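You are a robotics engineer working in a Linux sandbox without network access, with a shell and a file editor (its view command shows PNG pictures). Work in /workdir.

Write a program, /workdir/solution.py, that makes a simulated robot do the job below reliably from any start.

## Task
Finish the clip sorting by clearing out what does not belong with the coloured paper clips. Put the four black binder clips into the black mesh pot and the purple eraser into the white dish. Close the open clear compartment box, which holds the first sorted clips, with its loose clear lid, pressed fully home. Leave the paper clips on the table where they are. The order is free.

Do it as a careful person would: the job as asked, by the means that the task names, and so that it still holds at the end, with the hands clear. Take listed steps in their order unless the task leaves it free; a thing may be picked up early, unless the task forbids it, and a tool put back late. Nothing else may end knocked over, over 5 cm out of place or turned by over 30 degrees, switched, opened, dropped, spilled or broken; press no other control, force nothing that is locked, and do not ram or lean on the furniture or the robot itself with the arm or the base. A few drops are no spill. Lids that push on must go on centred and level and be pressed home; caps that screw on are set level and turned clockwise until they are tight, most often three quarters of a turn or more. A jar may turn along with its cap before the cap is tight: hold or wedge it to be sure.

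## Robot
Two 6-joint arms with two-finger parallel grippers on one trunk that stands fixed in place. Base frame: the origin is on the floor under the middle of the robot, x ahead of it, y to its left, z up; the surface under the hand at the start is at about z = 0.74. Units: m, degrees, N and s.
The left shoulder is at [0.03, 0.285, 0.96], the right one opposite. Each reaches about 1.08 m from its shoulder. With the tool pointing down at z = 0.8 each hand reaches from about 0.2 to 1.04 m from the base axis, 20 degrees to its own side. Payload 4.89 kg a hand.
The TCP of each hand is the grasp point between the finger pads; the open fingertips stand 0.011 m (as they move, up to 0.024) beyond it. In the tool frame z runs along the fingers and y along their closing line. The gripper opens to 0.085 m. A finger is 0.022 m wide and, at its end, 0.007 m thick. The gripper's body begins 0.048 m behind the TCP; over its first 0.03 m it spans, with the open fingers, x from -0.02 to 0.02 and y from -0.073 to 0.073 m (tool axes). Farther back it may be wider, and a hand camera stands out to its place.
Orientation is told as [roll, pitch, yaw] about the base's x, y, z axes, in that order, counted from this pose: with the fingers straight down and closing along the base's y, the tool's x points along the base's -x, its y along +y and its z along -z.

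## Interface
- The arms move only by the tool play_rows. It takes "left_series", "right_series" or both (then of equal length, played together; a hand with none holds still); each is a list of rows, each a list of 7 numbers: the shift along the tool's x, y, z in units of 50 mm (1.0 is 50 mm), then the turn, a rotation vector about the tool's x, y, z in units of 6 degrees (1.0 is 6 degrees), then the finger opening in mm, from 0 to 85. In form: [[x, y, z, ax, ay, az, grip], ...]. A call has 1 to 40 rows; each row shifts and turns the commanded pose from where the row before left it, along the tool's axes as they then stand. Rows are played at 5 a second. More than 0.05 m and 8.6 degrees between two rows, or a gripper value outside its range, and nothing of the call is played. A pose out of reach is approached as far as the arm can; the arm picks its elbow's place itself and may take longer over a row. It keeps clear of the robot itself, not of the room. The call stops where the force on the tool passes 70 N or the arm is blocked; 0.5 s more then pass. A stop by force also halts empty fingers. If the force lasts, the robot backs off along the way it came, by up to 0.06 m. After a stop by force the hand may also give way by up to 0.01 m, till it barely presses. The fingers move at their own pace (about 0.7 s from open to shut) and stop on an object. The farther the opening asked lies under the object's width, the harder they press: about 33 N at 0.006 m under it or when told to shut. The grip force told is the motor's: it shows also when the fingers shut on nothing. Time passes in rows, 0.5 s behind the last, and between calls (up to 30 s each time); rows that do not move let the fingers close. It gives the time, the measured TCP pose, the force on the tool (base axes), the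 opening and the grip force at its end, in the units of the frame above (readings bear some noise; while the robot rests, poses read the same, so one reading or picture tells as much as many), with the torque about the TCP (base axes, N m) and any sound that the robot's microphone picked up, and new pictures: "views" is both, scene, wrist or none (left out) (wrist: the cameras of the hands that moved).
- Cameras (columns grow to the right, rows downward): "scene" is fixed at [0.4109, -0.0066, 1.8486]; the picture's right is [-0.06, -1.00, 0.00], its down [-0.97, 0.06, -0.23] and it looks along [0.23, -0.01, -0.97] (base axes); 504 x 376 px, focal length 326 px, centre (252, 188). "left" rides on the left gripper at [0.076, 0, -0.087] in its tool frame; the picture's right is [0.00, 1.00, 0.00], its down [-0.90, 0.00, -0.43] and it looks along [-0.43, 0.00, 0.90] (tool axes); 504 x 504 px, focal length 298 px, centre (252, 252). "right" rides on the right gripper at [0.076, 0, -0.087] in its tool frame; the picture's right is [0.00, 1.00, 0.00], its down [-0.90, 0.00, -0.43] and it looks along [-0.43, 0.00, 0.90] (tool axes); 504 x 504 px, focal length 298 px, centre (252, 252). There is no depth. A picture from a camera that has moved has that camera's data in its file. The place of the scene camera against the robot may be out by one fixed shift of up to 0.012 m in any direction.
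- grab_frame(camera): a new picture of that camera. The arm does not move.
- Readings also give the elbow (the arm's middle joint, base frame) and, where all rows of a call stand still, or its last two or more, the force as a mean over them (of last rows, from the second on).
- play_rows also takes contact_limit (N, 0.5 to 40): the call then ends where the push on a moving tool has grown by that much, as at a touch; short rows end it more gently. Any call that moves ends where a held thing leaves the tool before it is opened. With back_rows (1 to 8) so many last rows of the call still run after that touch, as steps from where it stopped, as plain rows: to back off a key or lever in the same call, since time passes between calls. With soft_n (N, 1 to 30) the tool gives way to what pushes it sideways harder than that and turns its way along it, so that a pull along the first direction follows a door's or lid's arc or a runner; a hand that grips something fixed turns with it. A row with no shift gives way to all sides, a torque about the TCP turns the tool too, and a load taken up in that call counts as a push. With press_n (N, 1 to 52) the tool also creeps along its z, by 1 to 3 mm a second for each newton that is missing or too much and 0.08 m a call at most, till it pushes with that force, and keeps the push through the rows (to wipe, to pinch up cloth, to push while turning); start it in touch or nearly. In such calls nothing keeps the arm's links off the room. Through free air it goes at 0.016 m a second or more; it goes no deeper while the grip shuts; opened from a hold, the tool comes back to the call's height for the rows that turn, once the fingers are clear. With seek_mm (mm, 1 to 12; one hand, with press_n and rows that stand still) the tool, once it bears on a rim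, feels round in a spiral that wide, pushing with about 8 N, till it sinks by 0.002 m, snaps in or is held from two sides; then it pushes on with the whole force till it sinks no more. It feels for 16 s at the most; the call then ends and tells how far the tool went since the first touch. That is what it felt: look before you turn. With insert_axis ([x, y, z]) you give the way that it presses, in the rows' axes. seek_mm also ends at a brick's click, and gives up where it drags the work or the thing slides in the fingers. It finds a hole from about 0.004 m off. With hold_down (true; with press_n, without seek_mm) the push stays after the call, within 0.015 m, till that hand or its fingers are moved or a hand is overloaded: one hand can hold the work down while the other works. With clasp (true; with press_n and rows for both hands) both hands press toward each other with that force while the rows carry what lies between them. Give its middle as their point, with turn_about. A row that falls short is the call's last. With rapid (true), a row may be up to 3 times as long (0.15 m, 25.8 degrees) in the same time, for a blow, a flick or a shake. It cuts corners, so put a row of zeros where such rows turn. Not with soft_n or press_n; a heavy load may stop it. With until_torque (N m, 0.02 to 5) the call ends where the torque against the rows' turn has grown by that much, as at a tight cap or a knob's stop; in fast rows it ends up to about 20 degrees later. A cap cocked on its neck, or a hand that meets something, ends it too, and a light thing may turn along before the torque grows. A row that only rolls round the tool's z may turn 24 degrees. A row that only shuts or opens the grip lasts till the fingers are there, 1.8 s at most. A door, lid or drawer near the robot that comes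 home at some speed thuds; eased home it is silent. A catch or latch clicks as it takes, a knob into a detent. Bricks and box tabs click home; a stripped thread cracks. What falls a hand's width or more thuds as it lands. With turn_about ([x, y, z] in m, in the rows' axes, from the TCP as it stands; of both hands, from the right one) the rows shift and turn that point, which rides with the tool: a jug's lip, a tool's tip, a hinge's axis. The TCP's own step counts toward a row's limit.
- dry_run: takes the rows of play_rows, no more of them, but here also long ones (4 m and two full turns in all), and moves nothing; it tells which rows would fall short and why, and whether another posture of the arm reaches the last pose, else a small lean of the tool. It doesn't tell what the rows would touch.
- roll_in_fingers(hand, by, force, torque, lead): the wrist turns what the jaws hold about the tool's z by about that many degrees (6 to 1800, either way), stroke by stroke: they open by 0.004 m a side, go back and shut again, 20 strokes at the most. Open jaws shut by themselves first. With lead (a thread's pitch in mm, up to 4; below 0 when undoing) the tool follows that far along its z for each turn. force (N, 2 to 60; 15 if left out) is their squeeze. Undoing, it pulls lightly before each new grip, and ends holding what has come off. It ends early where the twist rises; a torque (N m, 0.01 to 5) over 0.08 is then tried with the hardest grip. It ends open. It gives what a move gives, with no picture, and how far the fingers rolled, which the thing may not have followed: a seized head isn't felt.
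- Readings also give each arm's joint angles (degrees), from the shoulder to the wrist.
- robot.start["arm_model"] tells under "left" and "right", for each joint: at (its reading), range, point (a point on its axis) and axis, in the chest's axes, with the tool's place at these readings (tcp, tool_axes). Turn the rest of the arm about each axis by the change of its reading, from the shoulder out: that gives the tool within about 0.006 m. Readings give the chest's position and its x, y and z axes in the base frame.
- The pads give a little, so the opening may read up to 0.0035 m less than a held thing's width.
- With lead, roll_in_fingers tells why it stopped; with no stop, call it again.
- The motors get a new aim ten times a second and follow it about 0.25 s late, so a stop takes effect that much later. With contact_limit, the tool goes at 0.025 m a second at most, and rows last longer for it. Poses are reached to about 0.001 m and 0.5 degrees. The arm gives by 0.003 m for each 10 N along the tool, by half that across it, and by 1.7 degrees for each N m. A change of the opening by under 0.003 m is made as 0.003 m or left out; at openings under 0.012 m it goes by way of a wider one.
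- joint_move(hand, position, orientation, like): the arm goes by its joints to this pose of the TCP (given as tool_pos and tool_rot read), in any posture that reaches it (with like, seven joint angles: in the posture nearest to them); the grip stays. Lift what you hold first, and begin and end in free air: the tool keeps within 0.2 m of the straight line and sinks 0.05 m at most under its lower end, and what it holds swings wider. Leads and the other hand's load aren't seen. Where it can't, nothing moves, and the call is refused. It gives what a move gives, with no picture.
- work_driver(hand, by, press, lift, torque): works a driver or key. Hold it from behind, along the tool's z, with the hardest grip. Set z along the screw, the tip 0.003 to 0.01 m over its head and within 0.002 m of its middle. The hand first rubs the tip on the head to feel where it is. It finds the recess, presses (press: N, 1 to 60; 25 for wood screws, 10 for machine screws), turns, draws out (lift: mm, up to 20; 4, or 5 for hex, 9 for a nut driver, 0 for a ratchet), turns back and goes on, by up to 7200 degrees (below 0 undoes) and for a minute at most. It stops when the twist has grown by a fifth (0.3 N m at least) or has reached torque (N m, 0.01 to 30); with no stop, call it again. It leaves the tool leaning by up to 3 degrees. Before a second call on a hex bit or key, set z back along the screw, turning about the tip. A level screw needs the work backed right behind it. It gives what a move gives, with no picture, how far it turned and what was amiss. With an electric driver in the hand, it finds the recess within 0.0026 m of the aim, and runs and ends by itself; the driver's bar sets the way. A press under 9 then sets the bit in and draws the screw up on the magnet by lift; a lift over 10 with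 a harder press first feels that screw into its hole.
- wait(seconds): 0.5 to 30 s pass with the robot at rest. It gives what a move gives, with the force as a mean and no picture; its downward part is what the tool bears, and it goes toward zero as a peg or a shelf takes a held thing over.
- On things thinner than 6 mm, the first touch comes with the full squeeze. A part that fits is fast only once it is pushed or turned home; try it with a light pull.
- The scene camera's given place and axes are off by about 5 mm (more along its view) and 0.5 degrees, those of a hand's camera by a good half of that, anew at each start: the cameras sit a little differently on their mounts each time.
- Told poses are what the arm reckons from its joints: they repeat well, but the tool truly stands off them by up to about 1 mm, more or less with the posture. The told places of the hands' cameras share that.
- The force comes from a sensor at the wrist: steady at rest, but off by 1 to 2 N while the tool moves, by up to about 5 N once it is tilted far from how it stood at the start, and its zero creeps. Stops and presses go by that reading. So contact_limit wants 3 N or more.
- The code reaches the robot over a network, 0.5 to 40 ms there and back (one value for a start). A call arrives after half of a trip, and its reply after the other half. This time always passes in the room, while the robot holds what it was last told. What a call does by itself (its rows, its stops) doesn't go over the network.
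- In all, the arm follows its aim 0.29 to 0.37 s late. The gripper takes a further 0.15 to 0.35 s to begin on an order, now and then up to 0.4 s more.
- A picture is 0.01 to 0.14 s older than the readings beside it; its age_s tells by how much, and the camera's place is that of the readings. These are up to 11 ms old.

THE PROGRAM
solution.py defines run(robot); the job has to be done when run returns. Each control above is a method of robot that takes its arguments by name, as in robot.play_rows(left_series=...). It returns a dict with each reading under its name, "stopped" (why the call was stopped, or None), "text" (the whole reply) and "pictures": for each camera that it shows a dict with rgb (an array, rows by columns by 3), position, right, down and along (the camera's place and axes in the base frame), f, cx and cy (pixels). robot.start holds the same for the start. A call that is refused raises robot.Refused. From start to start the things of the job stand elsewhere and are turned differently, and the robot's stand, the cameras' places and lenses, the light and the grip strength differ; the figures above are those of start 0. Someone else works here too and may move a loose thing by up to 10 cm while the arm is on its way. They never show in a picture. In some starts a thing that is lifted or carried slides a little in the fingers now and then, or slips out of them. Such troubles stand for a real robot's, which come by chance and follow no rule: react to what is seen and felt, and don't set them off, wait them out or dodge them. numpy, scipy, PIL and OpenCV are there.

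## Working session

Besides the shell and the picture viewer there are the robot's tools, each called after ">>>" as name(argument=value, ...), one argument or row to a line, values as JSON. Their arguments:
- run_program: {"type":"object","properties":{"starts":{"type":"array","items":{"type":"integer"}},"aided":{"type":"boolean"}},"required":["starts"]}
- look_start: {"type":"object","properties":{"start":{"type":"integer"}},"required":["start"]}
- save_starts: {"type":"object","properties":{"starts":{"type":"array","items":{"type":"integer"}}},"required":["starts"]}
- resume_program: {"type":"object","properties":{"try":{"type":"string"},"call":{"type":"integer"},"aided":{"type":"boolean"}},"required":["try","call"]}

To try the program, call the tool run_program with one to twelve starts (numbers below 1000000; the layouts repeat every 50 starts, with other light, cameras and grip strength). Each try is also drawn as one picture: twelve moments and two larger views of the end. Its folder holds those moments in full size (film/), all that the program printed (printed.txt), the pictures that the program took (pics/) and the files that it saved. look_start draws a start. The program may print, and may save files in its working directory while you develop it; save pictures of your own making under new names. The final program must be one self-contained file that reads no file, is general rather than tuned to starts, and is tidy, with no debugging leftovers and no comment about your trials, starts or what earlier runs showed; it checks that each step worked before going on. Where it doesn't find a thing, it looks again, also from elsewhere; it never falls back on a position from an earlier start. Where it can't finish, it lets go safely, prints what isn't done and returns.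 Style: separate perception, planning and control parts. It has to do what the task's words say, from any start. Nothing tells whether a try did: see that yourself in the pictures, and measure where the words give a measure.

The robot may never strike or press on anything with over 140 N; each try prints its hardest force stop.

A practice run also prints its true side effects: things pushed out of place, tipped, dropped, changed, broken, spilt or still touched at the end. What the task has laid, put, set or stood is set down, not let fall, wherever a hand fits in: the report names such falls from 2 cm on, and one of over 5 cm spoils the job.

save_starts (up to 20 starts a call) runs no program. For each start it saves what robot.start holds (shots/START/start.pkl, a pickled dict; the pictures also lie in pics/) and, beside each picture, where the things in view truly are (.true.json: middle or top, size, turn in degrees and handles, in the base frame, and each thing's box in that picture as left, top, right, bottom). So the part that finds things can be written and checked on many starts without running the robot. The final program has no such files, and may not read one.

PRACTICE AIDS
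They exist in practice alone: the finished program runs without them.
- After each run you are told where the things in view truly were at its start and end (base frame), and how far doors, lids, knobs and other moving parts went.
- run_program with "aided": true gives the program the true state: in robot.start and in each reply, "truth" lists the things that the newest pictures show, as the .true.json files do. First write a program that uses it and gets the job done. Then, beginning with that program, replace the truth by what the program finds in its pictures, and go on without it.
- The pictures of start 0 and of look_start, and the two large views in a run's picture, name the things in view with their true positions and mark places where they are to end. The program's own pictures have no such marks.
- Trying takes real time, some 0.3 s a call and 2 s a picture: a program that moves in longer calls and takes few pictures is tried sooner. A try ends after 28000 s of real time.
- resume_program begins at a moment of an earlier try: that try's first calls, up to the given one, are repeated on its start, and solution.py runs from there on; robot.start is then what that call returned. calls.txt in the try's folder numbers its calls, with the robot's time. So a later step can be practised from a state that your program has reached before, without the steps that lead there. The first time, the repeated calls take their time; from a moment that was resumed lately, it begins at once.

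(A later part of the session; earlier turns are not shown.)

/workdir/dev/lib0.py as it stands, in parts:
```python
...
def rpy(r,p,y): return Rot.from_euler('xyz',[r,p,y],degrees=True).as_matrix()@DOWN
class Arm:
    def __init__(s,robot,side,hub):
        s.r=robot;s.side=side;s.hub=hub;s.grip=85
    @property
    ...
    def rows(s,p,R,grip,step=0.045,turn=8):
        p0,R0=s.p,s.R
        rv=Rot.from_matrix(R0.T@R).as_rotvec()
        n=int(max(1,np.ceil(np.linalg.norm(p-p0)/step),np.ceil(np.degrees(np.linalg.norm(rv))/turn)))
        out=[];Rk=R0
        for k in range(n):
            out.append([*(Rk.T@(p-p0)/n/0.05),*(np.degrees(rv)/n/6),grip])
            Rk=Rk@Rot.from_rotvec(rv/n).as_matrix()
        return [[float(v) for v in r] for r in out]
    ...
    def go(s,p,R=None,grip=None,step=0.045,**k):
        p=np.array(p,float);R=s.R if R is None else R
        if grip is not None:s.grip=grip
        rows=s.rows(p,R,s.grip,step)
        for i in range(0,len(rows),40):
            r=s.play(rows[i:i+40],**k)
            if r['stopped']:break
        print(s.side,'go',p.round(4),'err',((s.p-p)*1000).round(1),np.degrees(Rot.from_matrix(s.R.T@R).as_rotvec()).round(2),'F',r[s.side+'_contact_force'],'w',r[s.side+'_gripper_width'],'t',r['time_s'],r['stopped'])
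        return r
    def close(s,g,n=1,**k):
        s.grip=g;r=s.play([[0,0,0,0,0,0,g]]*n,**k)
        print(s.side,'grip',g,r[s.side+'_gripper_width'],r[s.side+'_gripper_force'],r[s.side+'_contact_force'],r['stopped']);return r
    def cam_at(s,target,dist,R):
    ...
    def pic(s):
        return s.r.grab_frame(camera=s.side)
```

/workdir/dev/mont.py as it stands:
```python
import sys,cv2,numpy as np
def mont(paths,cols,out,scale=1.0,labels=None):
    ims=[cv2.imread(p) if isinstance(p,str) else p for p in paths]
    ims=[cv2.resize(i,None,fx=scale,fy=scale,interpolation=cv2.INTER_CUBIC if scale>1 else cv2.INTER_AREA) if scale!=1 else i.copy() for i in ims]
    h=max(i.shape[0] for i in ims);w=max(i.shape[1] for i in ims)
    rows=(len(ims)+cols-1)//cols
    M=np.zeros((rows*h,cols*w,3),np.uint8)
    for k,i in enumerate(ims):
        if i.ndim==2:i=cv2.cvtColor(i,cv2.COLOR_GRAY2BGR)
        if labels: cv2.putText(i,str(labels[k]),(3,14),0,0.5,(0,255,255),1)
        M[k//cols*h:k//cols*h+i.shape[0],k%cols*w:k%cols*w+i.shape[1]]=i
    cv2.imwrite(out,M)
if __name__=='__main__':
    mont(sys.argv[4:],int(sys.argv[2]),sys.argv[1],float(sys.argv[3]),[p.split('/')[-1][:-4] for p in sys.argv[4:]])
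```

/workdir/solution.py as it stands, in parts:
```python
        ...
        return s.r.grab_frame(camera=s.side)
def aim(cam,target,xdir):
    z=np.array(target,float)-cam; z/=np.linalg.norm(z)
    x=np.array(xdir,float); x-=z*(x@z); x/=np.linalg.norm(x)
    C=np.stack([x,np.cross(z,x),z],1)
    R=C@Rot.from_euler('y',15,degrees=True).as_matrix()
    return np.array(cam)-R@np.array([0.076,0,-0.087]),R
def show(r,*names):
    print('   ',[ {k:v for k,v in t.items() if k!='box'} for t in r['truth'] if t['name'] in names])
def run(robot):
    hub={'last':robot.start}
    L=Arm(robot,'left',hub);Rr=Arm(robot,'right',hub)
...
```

```bash
cd /workdir; grep -v -E "^(right_|left_(joint|elbow)|chest)" runs/005_start0/printed.txt | cut -c1-420; P=$(ls runs/005_start0/pics/*.png | grep -v 000_); echo $P | wc -w; python3 dev/mont.py view/a.png 3 1 $(echo "$P" | head -9);  python3 dev/mont.py view/b.png 3 1 $(echo "$P" | tail -n +10)
```

```text
left go [ 0.54 -0.06  0.8 ] err [ 0.  -0.3 -0.2] [0.2 0.1 0.2] F [-0.5, -0.1, -0.1] w 0.0704 t 3.1 None
left go [ 0.54 -0.06  0.75] err [0.4 0.3 5.9] [-0.2  0.   0.1] F [-0.1, 0.2, 1.7] w 0.0704 t 5.9 stopped in row 2 (left hand): the force on the tool changed by as much as was asked; the commanded pose now lies on the row's line, as far along as the tool got
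time_s: 5.9
left_tool_pos: [0.5404, -0.0597, 0.7559]
left_tool_rot: [-0.2, 0.0, 90.1]
left_contact_force: [-0.1, 0.2, 1.7]
left_moment: [-0.03, -0.02, -0.01]
left_gripper_width: 0.0704
left_gripper_force: 0.3
left joints allow a turn about the tool's z of: [290.0, -50.0]
stopped in row 2 (left hand): the force on the tool changed by as much as was asked; the commanded pose now lies on the row's line, as far along as the tool got
left go [ 0.5404 -0.0597  0.7599] err [-0.2  0.   0.1] [-0.1  0.   0. ] F [-0.6, -0.3, -0.1] w 0.0704 t 6.8 None
    [{'name': 'box lid', 'centre': [0.54, -0.06, 0.743], 'size': [0.097, 0.059, 0.006], 'yaw': -90.0, 'tilt': 0, 'foot_top_z': [0.74, 0.746]}]
left grip 50 0.0588 32.6 [-0.4, 0.1, 0.1] None
    [{'name': 'box lid', 'centre': [0.54, -0.06, 0.743], 'size': [0.097, 0.059, 0.006], 'yaw': -90.0, 'tilt': 0, 'foot_top_z': [0.74, 0.746]}]
left go [ 0.54 -0.06  0.8 ] err [ 0.   0.7 -0.8] [0.1 0.  0. ] F [-0.1, -0.6, -0.5] w 0.0588 t 9.7 None
    [{'name': 'box lid', 'centre': [0.54, -0.06, 0.783], 'size': [0.097, 0.059, 0.006], 'yaw': -90.0, 'tilt': 0, 'foot_top_z': [0.779, 0.786]}]
left go [0.54 0.1  0.93] err [-1.   0.3  0.1] [-0.1 -0.1  0. ] F [0.1, 0.3, -0.7] w 0.0588 t 11.4 None
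    [{'name': 'box lid', 'centre': [0.539, 0.1, 0.914], 'size': [0.097, 0.059, 0.006], 'yaw': -90.0, 'tilt': 0, 'foot_top_z': [0.911, 0.917]}]
[0.58018448 0.00958492 0.86889135] [[ 0.06495044  0.91381155 -0.40091133]
 [-0.14613849  0.40613847  0.90205049]
 [ 0.98712967  0.          0.15992191]]
right go [ 0.62 -0.2   1.  ] err [-0.2  0.3 -0.1] [-0.1  0.2  0.1] F [0.0, -0.2, 0.4] w 0.0853 t 14.0 None
right go [ 0.62 -0.12  0.95] err [ 0.9 -0.6 -0.1] [0.26 0.3  0.06] F [-0.5, 2.5, 7.7] w 0.0853 t 17.3 None
right go [0.5802 0.0096 0.8689] err [-1.1  0.9  0.9] [ 0.03 -0.39  0.36] F [-0.6, 2.2, 7.7] w 0.0853 t 18.8 None
    [{'name': 'box lid', 'centre': [0.539, 0.1, 0.914], 'size': [0.097, 0.059, 0.006], 'yaw': -90.0, 'tilt': 0, 'foot_top_z': [0.911, 0.917]}]
left go [0.54 0.1  0.93] err [ 0.4 -0.3  0.3] [-0.2 -0.1  0.5] F [-0.4, -0.2, -0.7] w 0.0588 t 21.3 None
left go [0.54 0.1  1.  ] err [-0.1 -0.3  0.7] [0.3 0.1 0. ] F [-0.2, 0.0, -0.7] w 0.0588 t 22.5 None
[ 0.5845313  -0.03088949  0.80163777] [[-1.73452387e-01  8.10679228e-01 -5.59207884e-01]
 [ 2.40164844e-01  5.85490554e-01  7.74287840e-01]
 [ 9.55110003e-01  5.55111512e-17 -2.96251385e-01]]
right go [ 0.5845 -0.0309  0.8016] err [-0.  -0.1 -0.6] [-0.18 -0.43 -0.1 ] F [-0.4, 2.0, 5.2] w 0.0853 t 24.0 None
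left go [0.49 0.1  0.85] err [-0.3  0.1 -0.1] [ 0.3 -0.1 -0.4] F [0.3, 0.3, -0.1] w 0.0588 t 26.6 None
left go [0.49 0.1  0.79] err [ 0.  -0.3  0.5] [-0.1 -0.1 -0.1] F [0.4, -0.4, 0.4] w 0.0588 t 27.7 None
    [{'name': 'compartment box', 'centre': [0.49, 0.103, 0.75], 'size': [0.099, 0.055, 0.021], 'yaw': -90.0, 'tilt': 0, 'foot_top_z': [0.74, 0.761]}, {'name': 'box lid', 'centre': [0.49, 0.099, 0.774], 'size': [0.097, 0.059, 0.006], 'yaw': -90.0, 'tilt': 0, 'foot_top_z': [0.77, 0.777]}]
left go [0.49  0.1   0.785] err [ 0.1  0.8 -0.5] [-0.1 -0.1  0.4] F [0.0, -0.2, -0.1] w 0.0588 t 28.7 None
left go [0.49  0.1   0.784] err [ 0.  -0.5  0.5] [-0.2  0.4 -0.1] F [0.1, -0.2, -0.2] w 0.0588 t 29.6 None
left go [0.49  0.1   0.783] err [ 0.1 -0.3 -0.4] [ 0.4 -0.1 -0.1] F [0.0, -0.6, 0.1] w 0.0588 t 30.5 None
left go [0.49  0.1   0.782] err [-0.2  0.4  0.6] [-0.1 -0.1 -0.1] F [0.6, -0.5, -0.1] w 0.0588 t 31.4 None
left go [0.49  0.1   0.781] err [-0.4  0.3 -0.6] [-0.1 -0.1 -0.1] F [0.4, -0.3, -0.1] w 0.0588 t 32.3 None
left go [0.49 0.1  0.78] err [ 0.6 -0.6  0.4] [-0.1 -0.1  0.4] F [-0.1, 0.1, -0.1] w 0.0588 t 33.2 None
left go [0.49  0.1   0.779] err [-0.1  0.4 -0.5] [-0.1  0.4 -0.1] F [-0.2, -0.2, -0.9] w 0.0588 t 34.1 None
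left go [0.49  0.1   0.778] err [0.1 0.3 0.5] [ 0.4 -0.1 -0.1] F [0.3, -0.2, -0.5] w 0.0588 t 35.0 None
left go [0.49  0.1   0.777] err [ 0.  -0.4  0.6] [-0.3 -0.1 -0.1] F [-0.2, 0.2, 3.0] w 0.0588 t 35.9 None
    [{'name': 'compartment box', 'centre': [0.49, 0.102, 0.75], 'size': [0.099, 0.055, 0.021], 'yaw': -90.0, 'tilt': 0, 'foot_top_z': [0.74, 0.761]}, {'name': 'box lid', 'centre': [0.49, 0.099, 0.761], 'size': [0.097, 0.059, 0.006], 'yaw': -90.0, 'tilt': 0, 'foot_top_z': [0.758, 0.764]}]
time_s: 38.6
left_tool_pos: [0.4903, 0.0992, 0.7774]
left_tool_rot: [-0.4, 0.1, 89.9]
left_contact_force: [0.3, 0.3, 7.6]
left_mean force: [-0.41, 0.38, 7.19]
left_moment: [0.04, -0.09, 0.01]
left_gripper_width: 0.0588
left_gripper_force: 32.2
left joints allow a turn about the tool's z of: [280.0, -60.0]
    [{'name': 'compartment box', 'centre': [0.49, 0.102, 0.75], 'size': [0.099, 0.055, 0.021], 'yaw': -90.0, 'tilt': 0, 'foot_top_z': [0.74, 0.761]}, {'name': 'box lid', 'centre': [0.49, 0.099, 0.761], 'size': [0.097, 0.059, 0.006], 'yaw': -90.0, 'tilt': 0, 'foot_top_z': [0.758, 0.764]}]
time_s: 41.4
left_tool_pos: [0.4905, 0.099, 0.7762]
left_tool_rot: [-0.5, 0.2, 89.9]
left_contact_force: [-0.8, 0.7, 19.7]
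left_mean force: [-1.14, 0.51, 17.87]
left_moment: [0.09, 0.0, 0.02]
left_gripper_width: 0.0588
left_gripper_force: 33.0
left joints allow a turn about the tool's z of: [280.0, -60.0]
heard: snap
    [{'name': 'compartment box', 'centre': [0.491, 0.101, 0.75], 'size': [0.099, 0.055, 0.021], 'yaw': -90.0, 'tilt': 0, 'foot_top_z': [0.74, 0.761]}, {'name': 'box lid', 'centre': [0.491, 0.098, 0.759], 'size': [0.097, 0.059, 0.006], 'yaw': -90.0, 'tilt': 0, 'foot_top_z': [0.756, 0.762]}]
left grip 75 0.0748 0.0 [0.0, -0.6, -0.3] None
left go [0.49  0.147 0.82 ] err [-0.7  0.9 -8.2] [0.2 0.3 0.4] F [-0.2, 0.2, -0.1] w 0.0748 t 44.8 None
    [{'name': 'compartment box', 'centre': [0.491, 0.102, 0.75], 'size': [0.099, 0.055, 0.021], 'yaw': -90.0, 'tilt': 0, 'foot_top_z': [0.74, 0.761]}, {'name': 'box lid', 'centre': [0.491, 0.099, 0.76], 'size': [0.097, 0.059, 0.006], 'yaw': -90.0, 'tilt': 0, 'foot_top_z': [0.757, 0.763]}]
19
```

View /workdir/view/a.png

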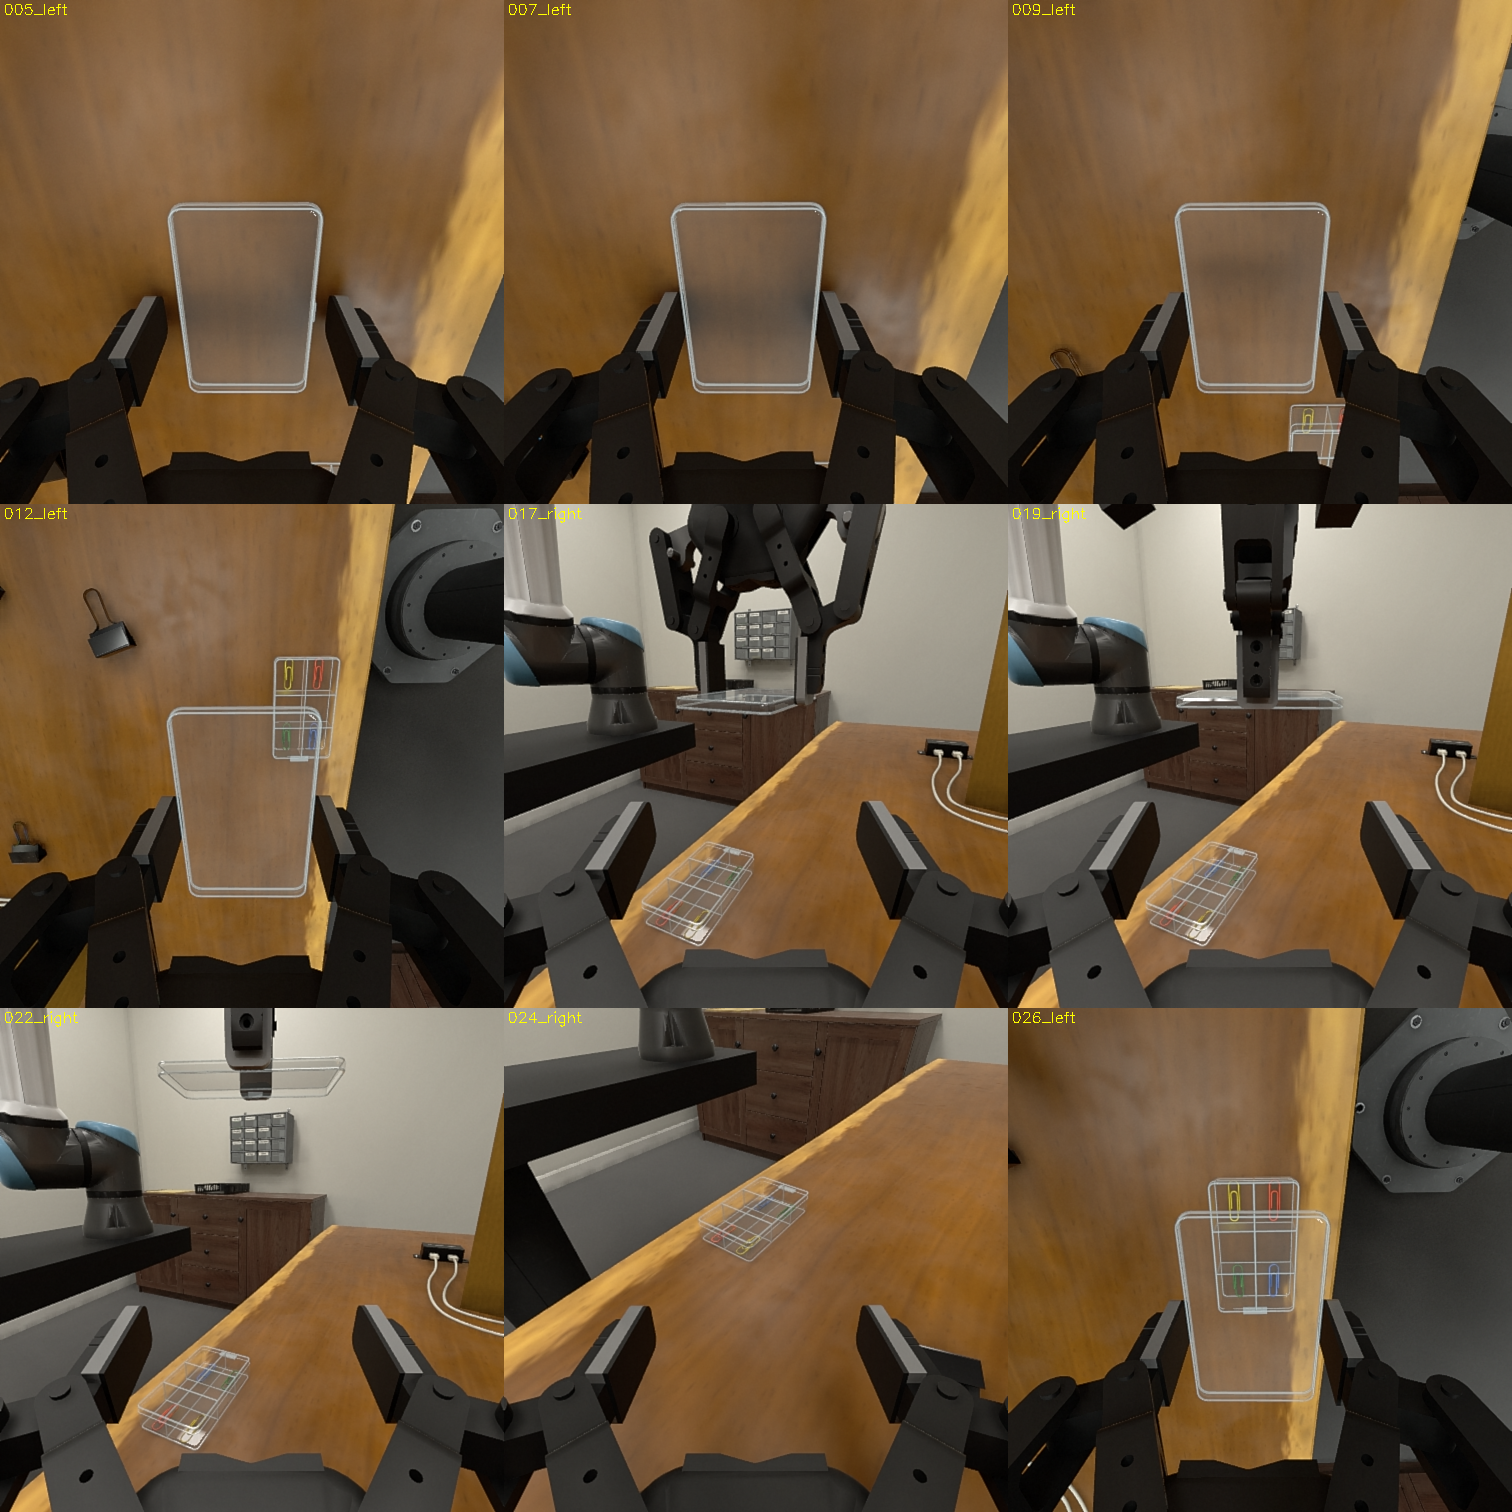

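View /workdir/view/b.png

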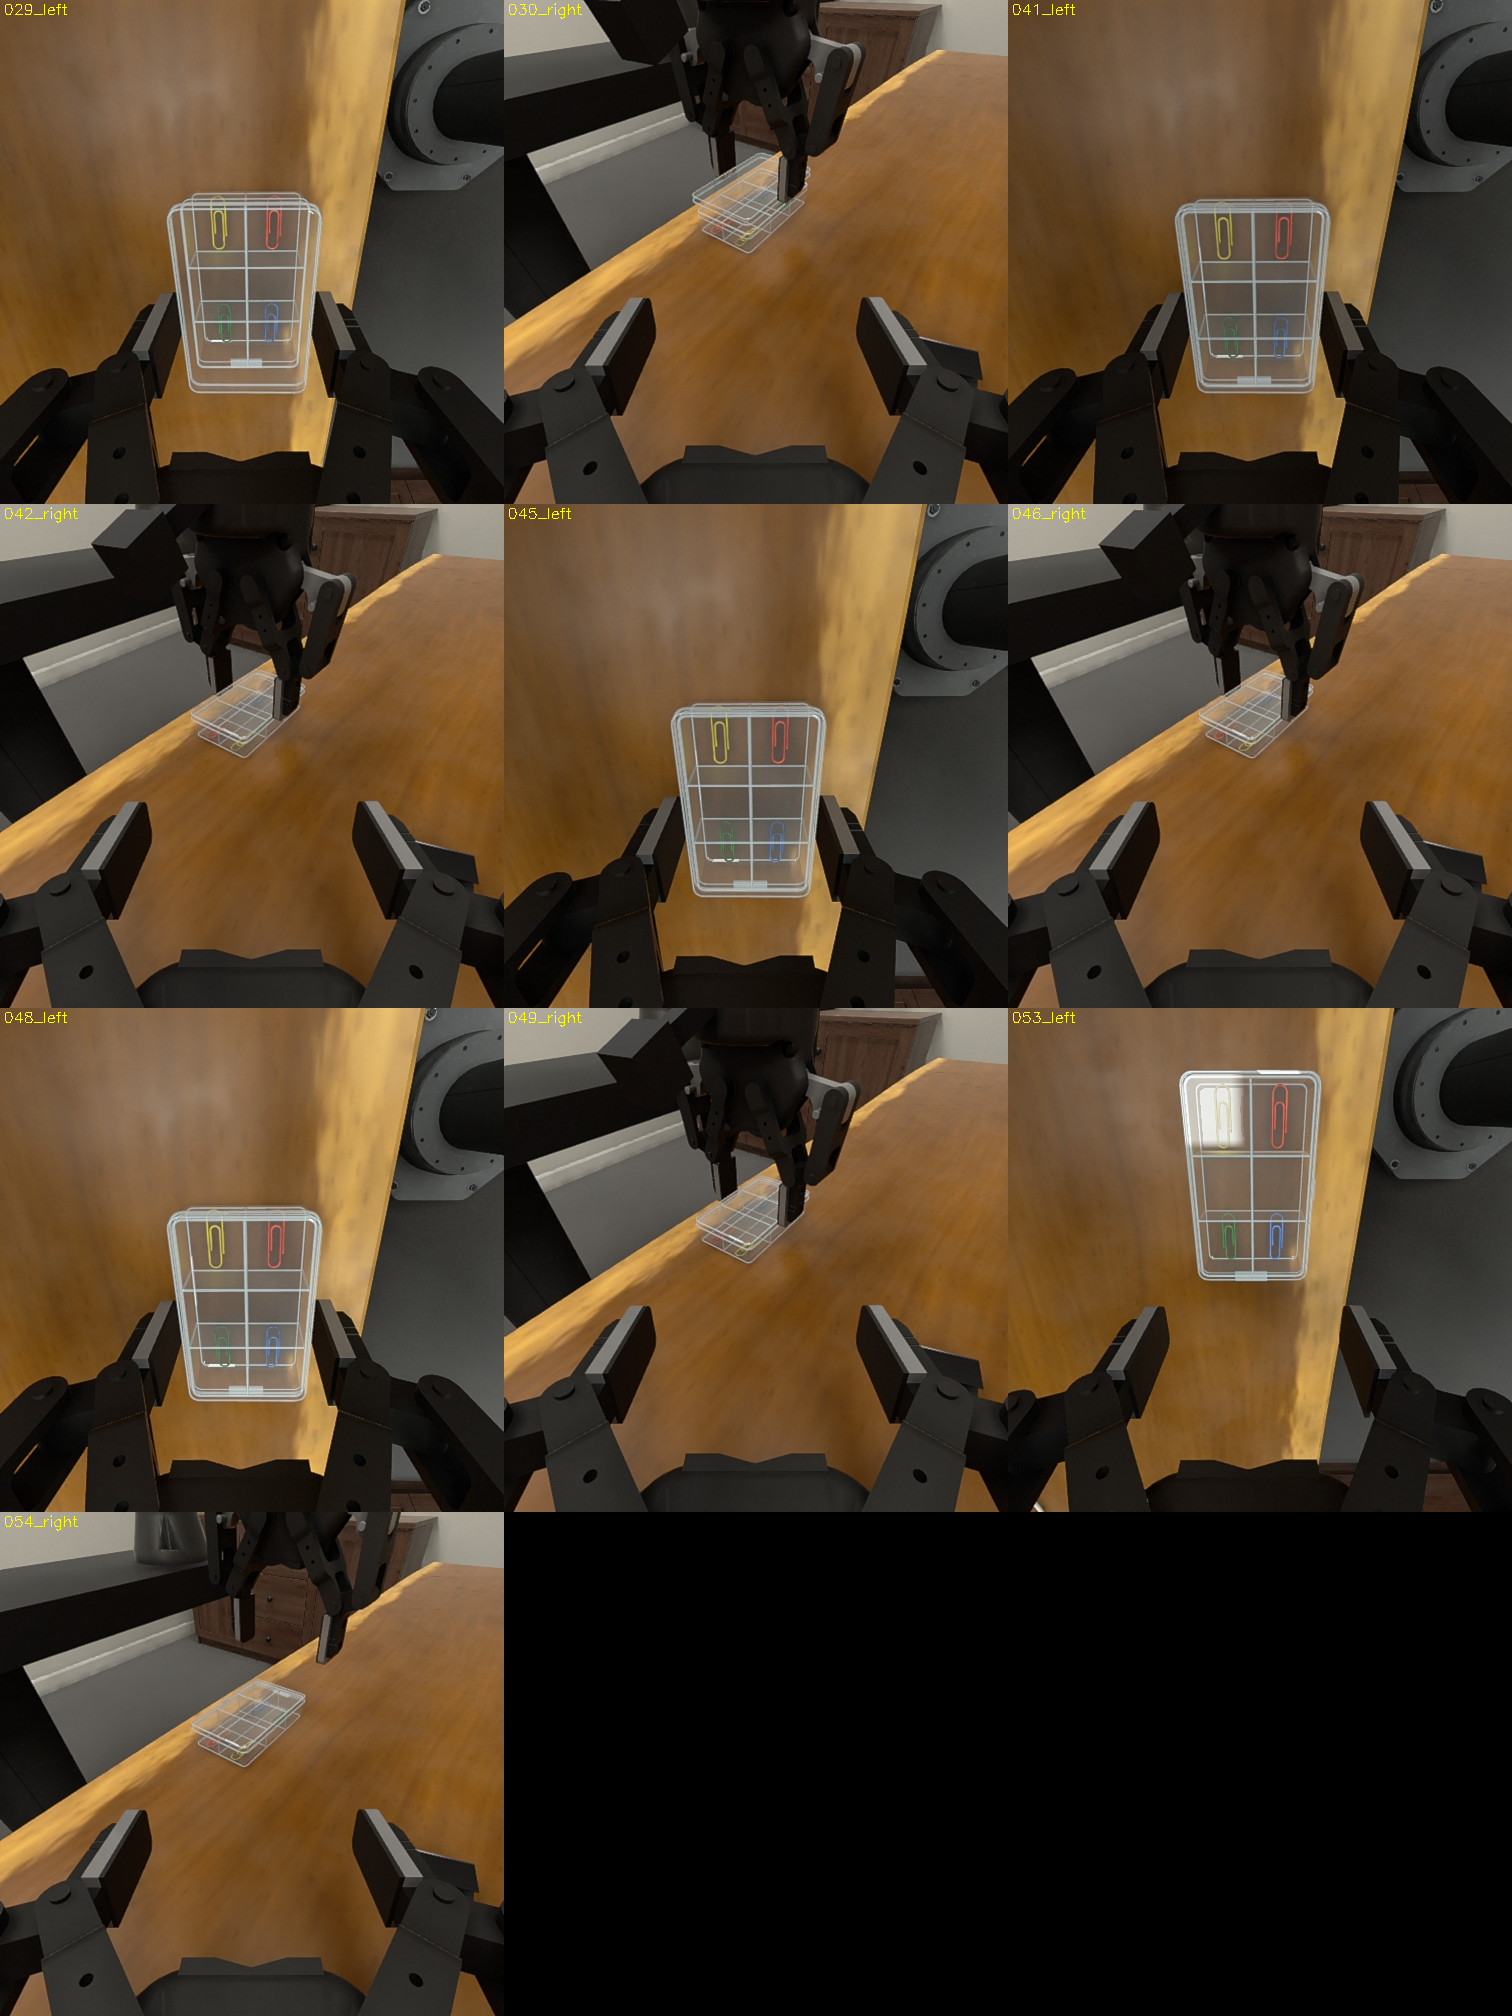

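```bash
cd /workdir; python3 - <<'E'
s=open('dev/lib0.py').read()
s=s.replace("s.r=robot;s.side=side;s.hub=hub;s.grip=85","s.r=robot;s.side=side;s.hub=hub;s.grip=85;s.cp,s.cR=s.p,s.R")
s=s.replace("p0,R0=s.p,s.R","p0,R0=s.cp,s.cR")
s=s.replace("R=s.R if R is None else R","R=s.cR if R is None else R")
s=s.replace("        print(s.side,'go'","        s.cp,s.cR=(s.p,R) if r['stopped'] else (p,R)\n        print(s.side,'go'")
s=s.replace("r['time_s'],r['stopped'])","r['time_s'],(r['stopped'] or '')[:60],[l for l in r['text'].split('\\n') if 'heard' in l])")
s=s.replace("r[s.side+'_contact_force'],r['stopped']);return r","r[s.side+'_contact_force'],r['stopped'],[l for l in r['text'].split('\\n') if 'heard' in l]);return r")
s+='''
def aim(cam,target,xdir):
    z=np.array(target,float)-cam; z/=np.linalg.norm(z)
    x=np.array(xdir,float); x-=z*(x@z); x/=np.linalg.norm(x)
    C=np.stack([x,np.cross(z,x),z],1)
    R=C@Rot.from_euler('y',15,degrees=True).as_matrix()
    return np.array(cam)-R@np.array([0.076,0,-0.087]),R
def show(r,*names):
    print('   ',[ [t['name']]+[t.get(k) for k in ('centre','yaw','tilt','foot_top_z')] for t in r['truth'] if t['name'] in names])
'''
open('dev/lib0.py','w').write(s)
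E
cat dev/lib0.py > solution.py; cat >> solution.py <<'E'
def run(robot):
    hub={'last':robot.start}
    L=Arm(robot,'left',hub);Rr=Arm(robot,'right',hub)
    L.go([0.55,0.3,1.1])
    pot=np.array([0.61,-0.233])
    for i,(c,yaw,tyaw) in enumerate([((0.769,-0.009),-139,-49),((0.849,-0.104),-92,-2)]):
        a=np.radians(yaw); u=np.array([-np.sin(a),np.cos(a)])   # local y
        print('u',u)
        g=np.array(c)-u*0.016
        R=rpy(0,0,tyaw)
        Rr.go([*g,0.90],R,grip=50)
        Rr.go([*g,0.80],R)
        show(Rr.pic(),'binder clip')
        Rr.go([*g,0.767],R,contact_limit=4)
        Rr.close(20); show(Rr.pic(),'binder clip')
        Rr.go([*g,0.90],R)
        if i==0:
            Rr.go([0.65,-0.05,0.95],rpy(0,0,0))
            p,RR=aim(np.array([0.65,0.12,0.93]),[0.65,-0.05,0.93],[0,0,1]); print(p,RR)
            L.go([0.65,0.25,1.0],rpy(0,0,90))
            L.go([0.65,0.2,0.93],RR)
            p,RR=aim(np.array([0.65,0.15,0.93]),[0.65,-0.05,0.93],[0,0,1])
            L.go(p,RR);L.pic()
            Rr.go([0.65,-0.05,0.95],rpy(0,0,-90));L.pic()
            Rr.go([0.65,-0.05,0.89],rpy(0,0,-90));L.pic()
            p,RR=aim(np.array([0.65,0.03,0.95]),[0.61,-0.233,0.83],[0,0,1])
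            Rr.go([*pot,0.92],rpy(0,0,-80))
            L.go(p,RR)
        R=rpy(0,0,-80)
        q=pot+R[:2,0]*0.009
        Rr.go([*q,0.90],R); Rr.pic()
        Rr.go([*q,0.845],R)
        Rr.go([*q,0.78],R,contact_limit=3);show(Rr.pic(),'binder clip','pen pot');L.pic()
        Rr.go(Rr.p+[0,0,0.006])
        Rr.close(38,3);show(Rr.pic(),'binder clip','pen pot')
        Rr.go([*q,0.92],R);show(Rr.pic(),'binder clip','pen pot')
        if i==0: L.go([0.6,0.3,1.0])
E
```

```text
(no output)
```

>>> run_program(
  starts=[0],
  aided=true,
)

```text
start 0: the program ran to its end; ended at 58 s after 49 calls; force stops 1, the hardest at 70 N; side effects: screen long was pushed out of place; lead inner usb c was pushed out of place; picture: runs/006_start0/film.png
truly, at the start (base frame, m): compartment box middle [0.49, 0.103, 0.75], turned -90.0 degrees; binder clip middle [0.849, -0.104, 0.748], turned -92.0 degrees; pen pot middle [0.61, -0.233, 0.789], turned 86.0 degrees; binder clip middle [0.769, -0.009, 0.748], turned -139.0 degrees; binder clip middle [0.81, 0.26, 0.748], turned -178.0 degrees; binder clip middle [0.662, 0.024, 0.748], turned -162.0 degrees; eraser middle [1.001, 0.213, 0.746], turned -164.0 degrees; weighing dish middle [0.994, -0.27, 0.752], turned -13.0 degrees; tare key middle [0.718, -0.325, 0.757], slid to -0.0 (shut 0.0, open 0.002); power key middle [0.718, -0.245, 0.757], slid to -0.0 (shut 0.0, open 0.002); counting scale middle [0.76, -0.285, 0.751], turned -90.0 degrees; paper clip middle [0.503, 0.13, 0.743], turned -90.0 degrees; paper clip middle [0.477, 0.131, 0.743], turned -90.0 degrees; paper clip middle [0.503, 0.069, 0.743], turned -90.0 degrees; paper clip middle [0.477, 0.069, 0.743], turned -90.0 degrees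; pick-up magnet middle [0.75, -0.51, 0.77], turned -90.0 degrees
truly, at the end (base frame, m): compartment box middle [0.49, 0.103, 0.75], turned -90.0 degrees; binder clip middle [0.845, -0.116, 0.748], turned -93.0 degrees; pen pot middle [0.61, -0.233, 0.789], turned 87.0 degrees; binder clip middle [0.624, 0.017, 0.742], turned -132.0 degrees; binder clip middle [0.662, 0.024, 0.748], turned -162.0 degrees; eraser middle [1.001, 0.213, 0.746], turned -164.0 degrees; weighing dish middle [0.994, -0.27, 0.752], turned -13.0 degrees; box lid middle [0.54, -0.06, 0.743], turned -90.0 degrees; power key middle [0.718, -0.245, 0.757], slid to -0.0 (shut 0.0, open 0.002); tare key middle [0.718, -0.325, 0.757], slid to -0.0 (shut 0.0, open 0.002); counting scale middle [0.76, -0.285, 0.751], turned -90.0 degrees; pick-up magnet middle [0.75, -0.51, 0.77], turned -90.0 degrees; computer mouse middle [0.95, -0.448, 0.763], turned -82.0 degrees
truly, parts that move: tare key slides from 0 (shut) to 2 (open) mm: -0 at the start, -0 to -0 on the way, -0 at the end; power key slides from 0 (shut) to 2 (open) mm: -0 at the start, -0 to -0 on the way, -0 at the end
]], ['binder clip', [0.624, 0.017, 0.742], -132.0, 166, [0.727, 0.757]], ['binder clip', [0.803, 0.255, 0.748], -178.0, 0, [0.74, 0.757]], ['binder clip', [0.662, 0.024, 0.748], -162.0, 0, [0.74, 0.757]]]
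right go [ 0.833  -0.1034  0.767 ] err [ 11.6 -28.5   4.9] [ 0.42 -0.38 -6.7 ] F [0.4, -0.8, 1.0] w 0.0503 t 44.5 stopped in row 1 (right hand): the force on the tool changed []
right grip 20 0.0204 0.9 [1.3, 1.0, 6.0] None []
    [['binder clip', [0.846, -0.116, 0.748], -93.0, 0, [0.74, 0.757]], ['binder clip', [0.624, 0.017, 0.742], -132.0, 166, [0.727, 0.757]], ['binder clip', [0.803, 0.255, 0.748], -178.0, 0, [0.74, 0.757]], ['binder clip', [0.662, 0.024, 0.748], -162.0, 0, [0.74, 0.757]]]
right go [ 0.833  -0.1034  0.9   ] err [3.1 0.4 0. ] [ 0.32 -0.28 -6.7 ] F [0.3, -0.1, -0.2] w 0.0204 t 47.3  []
right go [ 0.6084 -0.2241  0.9   ] err [-9.  27.6  0.9] [-0.17 -0.51 -6.9 ] F [0.1, -0.6, 0.4] w 0.0204 t 50.0  []
right go [ 0.6084 -0.2241  0.845 ] err [-7.9 28.6 16.7] [ 0.22 -0.29 -6.8 ] F [-5.5, 0.6, 37.5] w 0.0187 t 51.8  []
right go [ 0.6084 -0.2241  0.78  ] err [-7.1 28.4 82.2] [ 0.22 -0.29 -6.8 ] F [0.9, 0.3, 4.1] w 0.016 t 52.8 stopped in row 1 (right hand): the force on the tool changed []
    [['binder clip', [0.845, -0.116, 0.748], -93.0, 0, [0.74, 0.757]], ['pen pot', [0.611, -0.233, 0.789], 86.0, 0, [0.74, 0.838]], ['binder clip', [0.624, 0.017, 0.742], -132.0, 166, [0.727, 0.757]], ['binder clip', [0.803, 0.255, 0.748], -178.0, 0, [0.74, 0.757]], ['binder clip', [0.662, 0.024, 0.748], -162.0, 0, [0.74, 0.757]]]
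right go [ 0.6013 -0.1957  0.8682] err [-1.9 -1.  -1. ] [-0.08 -0.41 -6.8 ] F [0.5, -0.3, -0.4] w 0.0197 t 54.4  []
right grip 38 0.0384 0.1 [0.4, -0.2, -0.2] None []
    [['binder clip', [0.845, -0.116, 0.748], -93.0, 0, [0.74, 0.757]], ['pen pot', [0.61, -0.233, 0.789], 87.0, 0, [0.74, 0.838]], ['binder clip', [0.624, 0.017, 0.742], -132.0, 166, [0.727, 0.757]], ['binder clip', [0.803, 0.255, 0.748], -178.0, 0, [0.74, 0.757]], ['binder clip', [0.662, 0.024, 0.748], -162.0, 0, [0.74, 0.757]]]
right go [ 0.6084 -0.2241  0.92  ] err [-5.6 -1.5 -0.8] [ 0.02 -0.4  -6.8 ] F [0.3, -0.4, 0.0] w 0.0388 t 57.5  []
    [['binder clip', [0.845, -0.116, 0.748], -93.0, 0, [0.74, 0.757]], ['pen pot', [0.61, -0.233, 0.789], 87.0, 0, [0.74, 0.838]], ['binder clip', [0.624, 0.017, 0.742], -132.0, 166, [0.727, 0.757]], ['binder clip', [0.803, 0.255, 0.748], -178.0, 0, [0.74, 0.757]], ['binder clip', [0.662, 0.024, 0.748], -162.0, 0, [0.74, 0.757]]]
```

```bash
cd /workdir; cut -c1-260 runs/006_start0/printed.txt | head -50; P=$(ls runs/006_start0/pics/*.png | grep -v 000_); echo $P | wc -w; python3 dev/mont.py view/a.png 3 1 $(echo "$P" | head -9)
```

```text
left go [0.55 0.3  1.1 ] err [-0.1  0.2 -0.1] [-0.2  0.   0. ] F [-0.3, -0.4, -0.3] w 0.0853 t 1.3  []
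u [ 0.65605903 -0.75470958]
right go [0.7585 0.0031 0.9   ] err [ 0.9 -1.2 -0.2] [ 0.2  0.1 -0.2] F [-0.2, 0.0, 0.1] w 0.0503 t 4.7  []
right go [0.7585 0.0031 0.8   ] err [ 0.4 -0.7  0.2] [ 0.2  0.1 -0.1] F [-0.2, -0.1, 0.8] w 0.0503 t 6.0  []
    [['binder clip', [0.849, -0.104, 0.748], -92.0, 0, [0.74, 0.757]], ['binder clip', [0.769, -0.009, 0.748], -139.0, 0, [0.74, 0.757]], ['binder clip', [0.81, 0.26, 0.748], -178.0, 0, [0.74, 0.757]], ['binder clip', [0.662, 0.024, 0.748], -162.0, 0, [0.74, 0
right go [0.7585 0.0031 0.767 ] err [0.4 0.1 0.1] [ 0.2  0.1 -0.2] F [0.0, -0.7, 0.4] w 0.0503 t 9.0  []
right grip 20 0.032 32.9 [0.4, -0.5, 1.0] None []
    [['binder clip', [0.849, -0.104, 0.748], -92.0, 0, [0.74, 0.757]], ['binder clip', [0.769, -0.008, 0.748], -139.0, 0, [0.74, 0.757]], ['binder clip', [0.81, 0.26, 0.748], -178.0, 0, [0.74, 0.757]], ['binder clip', [0.662, 0.024, 0.748], -162.0, 0, [0.74, 0
right go [0.7585 0.0031 0.9   ] err [0.3 0.3 0.4] [ 0.2  0.1 -0.2] F [-0.1, -0.4, 0.0] w 0.032 t 11.6  []
right go [ 0.65 -0.05  0.95] err [15.5  6.8 -6.9] [ 0.11 -0.09 -6.7 ] F [0.1, -0.2, 0.2] w 0.0204 t 13.4 stopped in row 7 (right hand): the held thing left the tool; ['heard: thud']
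[0.65       0.01629421 0.87910689] [[ 0.         -1.          0.        ]
 [ 0.25881905  0.         -0.96592583]
 [ 0.96592583  0.          0.25881905]]
left go [0.65 0.25 1.  ] err [ 0.2 -0.6  0.3] [0.3 0.1 0.1] F [-0.1, 0.2, 0.1] w 0.0853 t 16.5  []
left go [0.65 0.2  0.93] err [ 0.2 -0.5  0.2] [0.07 0.4  0.2 ] F [1.7, 0.2, 1.4] w 0.0853 t 20.0  []
left go [0.65   0.0463 0.8791] err [-0.4  0.8  0.3] [0.18 0.   0.18] F [1.3, 0.6, 1.5] w 0.0853 t 22.4  []
right go [ 0.65 -0.05  0.95] err [-0.7  2.   0.2] [ 0.02 -0.3  -6.7 ] F [-0.1, -0.7, 0.0] w 0.0204 t 25.6  []
right go [ 0.65 -0.05  0.89] err [-0.6  2.1  0.4] [ 0.01 -0.2  -6.6 ] F [0.8, -0.1, 0.6] w 0.0201 t 26.7  []
right go [ 0.61  -0.233  0.92 ] err [-21.7   7.4   0.7] [ 0.12 -0.39 -6.6 ] F [0.1, -0.1, 0.4] w 0.0204 t 28.5  []
left go [ 0.6389 -0.0428  0.861 ] err [0.2 0.7 0.2] [-0.24 -0.18  0.15] F [0.7, 0.7, 1.7] w 0.0853 t 30.1  []
right go [ 0.6084 -0.2241  0.9   ] err [-20.7   8.1   0.3] [-0.09 -0.21 -6.7 ] F [-0.4, -0.1, 0.1] w 0.0201 t 31.0  []
right go [ 0.6084 -0.2241  0.845 ] err [-20.8   8.1  17. ] [-0.38 -0.32 -6.7 ] F [-0.6, -0.3, 3.6] w 0.0204 t 32.2 stopped in row 2 (right hand): the force on the tool passed  []
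right go [ 0.6084 -0.2241  0.78  ] err [-20.8   8.   82. ] [-0.38 -0.32 -6.7 ] F [0.1, -0.6, 1.3] w 0.0204 t 33.2 stopped in row 1 (right hand): the force on the tool changed []
    [['binder clip', [0.849, -0.104, 0.748], -92.0, 0, [0.74, 0.757]], ['pen pot', [0.61, -0.233, 0.789], 86.0, 0, [0.74, 0.838]], ['binder clip', [0.624, 0.017, 0.742], -132.0, 166, [0.727, 0.757]], ['binder clip', [0.803, 0.255, 0.748], -178.0, 0, [0.74, 0.7
right go [ 0.5876 -0.2161  0.868 ] err [-0.1  0.3  0. ] [-0.28 -0.32 -6.7 ] F [0.1, -0.1, 0.1] w 0.0204 t 34.2  []
right grip 38 0.0384 0.1 [0.0, -0.1, 0.2] None []
    [['binder clip', [0.849, -0.104, 0.748], -92.0, 0, [0.74, 0.757]], ['pen pot', [0.61, -0.233, 0.789], 86.0, 0, [0.74, 0.838]], ['binder clip', [0.624, 0.017, 0.742], -132.0, 166, [0.727, 0.757]], ['binder clip', [0.803, 0.255, 0.748], -178.0, 0, [0.74, 0.7
right go [ 0.6084 -0.2241  0.92  ] err [-0.8 -2.5 -0.3] [-0.28 -0.42 -6.7 ] F [0.1, 0.0, 0.3] w 0.0384 t 37.0  []
    [['binder clip', [0.849, -0.104, 0.748], -92.0, 0, [0.74, 0.757]], ['pen pot', [0.61, -0.233, 0.789], 86.0, 0, [0.74, 0.838]], ['binder clip', [0.624, 0.017, 0.742], -132.0, 166, [0.727, 0.757]], ['binder clip', [0.803, 0.255, 0.748], -178.0, 0, [0.74, 0.7
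left go [0.6 0.3 1. ] err [  35.4 -314.9 -126.6] [-1.03  0.02  0.27] F [0.6, 0.5, 0.8] w 0.0853 t 38.1  []
u [ 0.99939083 -0.0348995 ]
right go [ 0.833  -0.1034  0.9   ] err [ 11.6 -28.8  -0.9] [ 0.32 -0.28 -6.6 ] F [0.0, -0.1, 0.5] w 0.0503 t 41.0  []
right go [ 0.833  -0.1034  0.8   ] err [ 10.7 -28.7  -0.9] [ 0.32 -0.38 -6.7 ] F [0.3, 0.0, 0.5] w 0.0503 t 42.3  []
    [['binder clip', [0.849, -0.104, 0.748], -92.0, 0, [0.74, 0.757]], ['binder clip', [0.624, 0.017, 0.742], -132.0, 166, [0.727, 0.757]], ['binder clip', [0.803, 0.255, 0.748], -178.0, 0, [0.74, 0.757]], ['binder clip', [0.662, 0.024, 0.748], -162.0, 0, [0.7
right go [ 0.833  -0.1034  0.767 ] err [ 11.6 -28.5   4.9] [ 0.42 -0.38 -6.7 ] F [0.4, -0.8, 1.0] w 0.0503 t 44.5 stopped in row 1 (right hand): the force on the tool changed []
right grip 20 0.0204 0.9 [1.3, 1.0, 6.0] None []
    [['binder clip', [0.846, -0.116, 0.748], -93.0, 0, [0.74, 0.757]], ['binder clip', [0.624, 0.017, 0.742], -132.0, 166, [0.727, 0.757]], ['binder clip', [0.803, 0.255, 0.748], -178.0, 0, [0.74, 0.757]], ['binder clip', [0.662, 0.024, 0.748], -162.0, 0, [0.7
right go [ 0.833  -0.1034  0.9   ] err [3.1 0.4 0. ] [ 0.32 -0.28 -6.7 ] F [0.3, -0.1, -0.2] w 0.0204 t 47.3  []
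right go [ 0.6084 -0.2241  0.9   ] err [-9.  27.6  0.9] [-0.17 -0.51 -6.9 ] F [0.1, -0.6, 0.4] w 0.0204 t 50.0  []
right go [ 0.6084 -0.2241  0.845 ] err [-7.9 28.6 16.7] [ 0.22 -0.29 -6.8 ] F [-5.5, 0.6, 37.5] w 0.0187 t 51.8  []
right go [ 0.6084 -0.2241  0.78  ] err [-7.1 28.4 82.2] [ 0.22 -0.29 -6.8 ] F [0.9, 0.3, 4.1] w 0.016 t 52.8 stopped in row 1 (right hand): the force on the tool changed []
    [['binder clip', [0.845, -0.116, 0.748], -93.0, 0, [0.74, 0.757]], ['pen pot', [0.611, -0.233, 0.789], 86.0, 0, [0.74, 0.838]], ['binder clip', [0.624, 0.017, 0.742], -132.0, 166, [0.727, 0.757]], ['binder clip', [0.803, 0.255, 0.748], -178.0, 0, [0.74, 0.
right go [ 0.6013 -0.1957  0.8682] err [-1.9 -1.  -1. ] [-0.08 -0.41 -6.8 ] F [0.5, -0.3, -0.4] w 0.0197 t 54.4  []
right grip 38 0.0384 0.1 [0.4, -0.2, -0.2] None []
    [['binder clip', [0.845, -0.116, 0.748], -93.0, 0, [0.74, 0.757]], ['pen pot', [0.61, -0.233, 0.789], 87.0, 0, [0.74, 0.838]], ['binder clip', [0.624, 0.017, 0.742], -132.0, 166, [0.727, 0.757]], ['binder clip', [0.803, 0.255, 0.748], -178.0, 0, [0.74, 0.7
right go [ 0.6084 -0.2241  0.92  ] err [-5.6 -1.5 -0.8] [ 0.02 -0.4  -6.8 ] F [0.3, -0.4, 0.0] w 0.0388 t 57.5  []
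    [['binder clip', [0.845, -0.116, 0.748], -93.0, 0, [0.74, 0.757]], ['pen pot', [0.61, -0.233, 0.789], 87.0, 0, [0.74, 0.838]], ['binder clip', [0.624, 0.017, 0.742], -132.0, 166, [0.727, 0.757]], ['binder clip', [0.803, 0.255, 0.748], -178.0, 0, [0.74, 0.7
17
```

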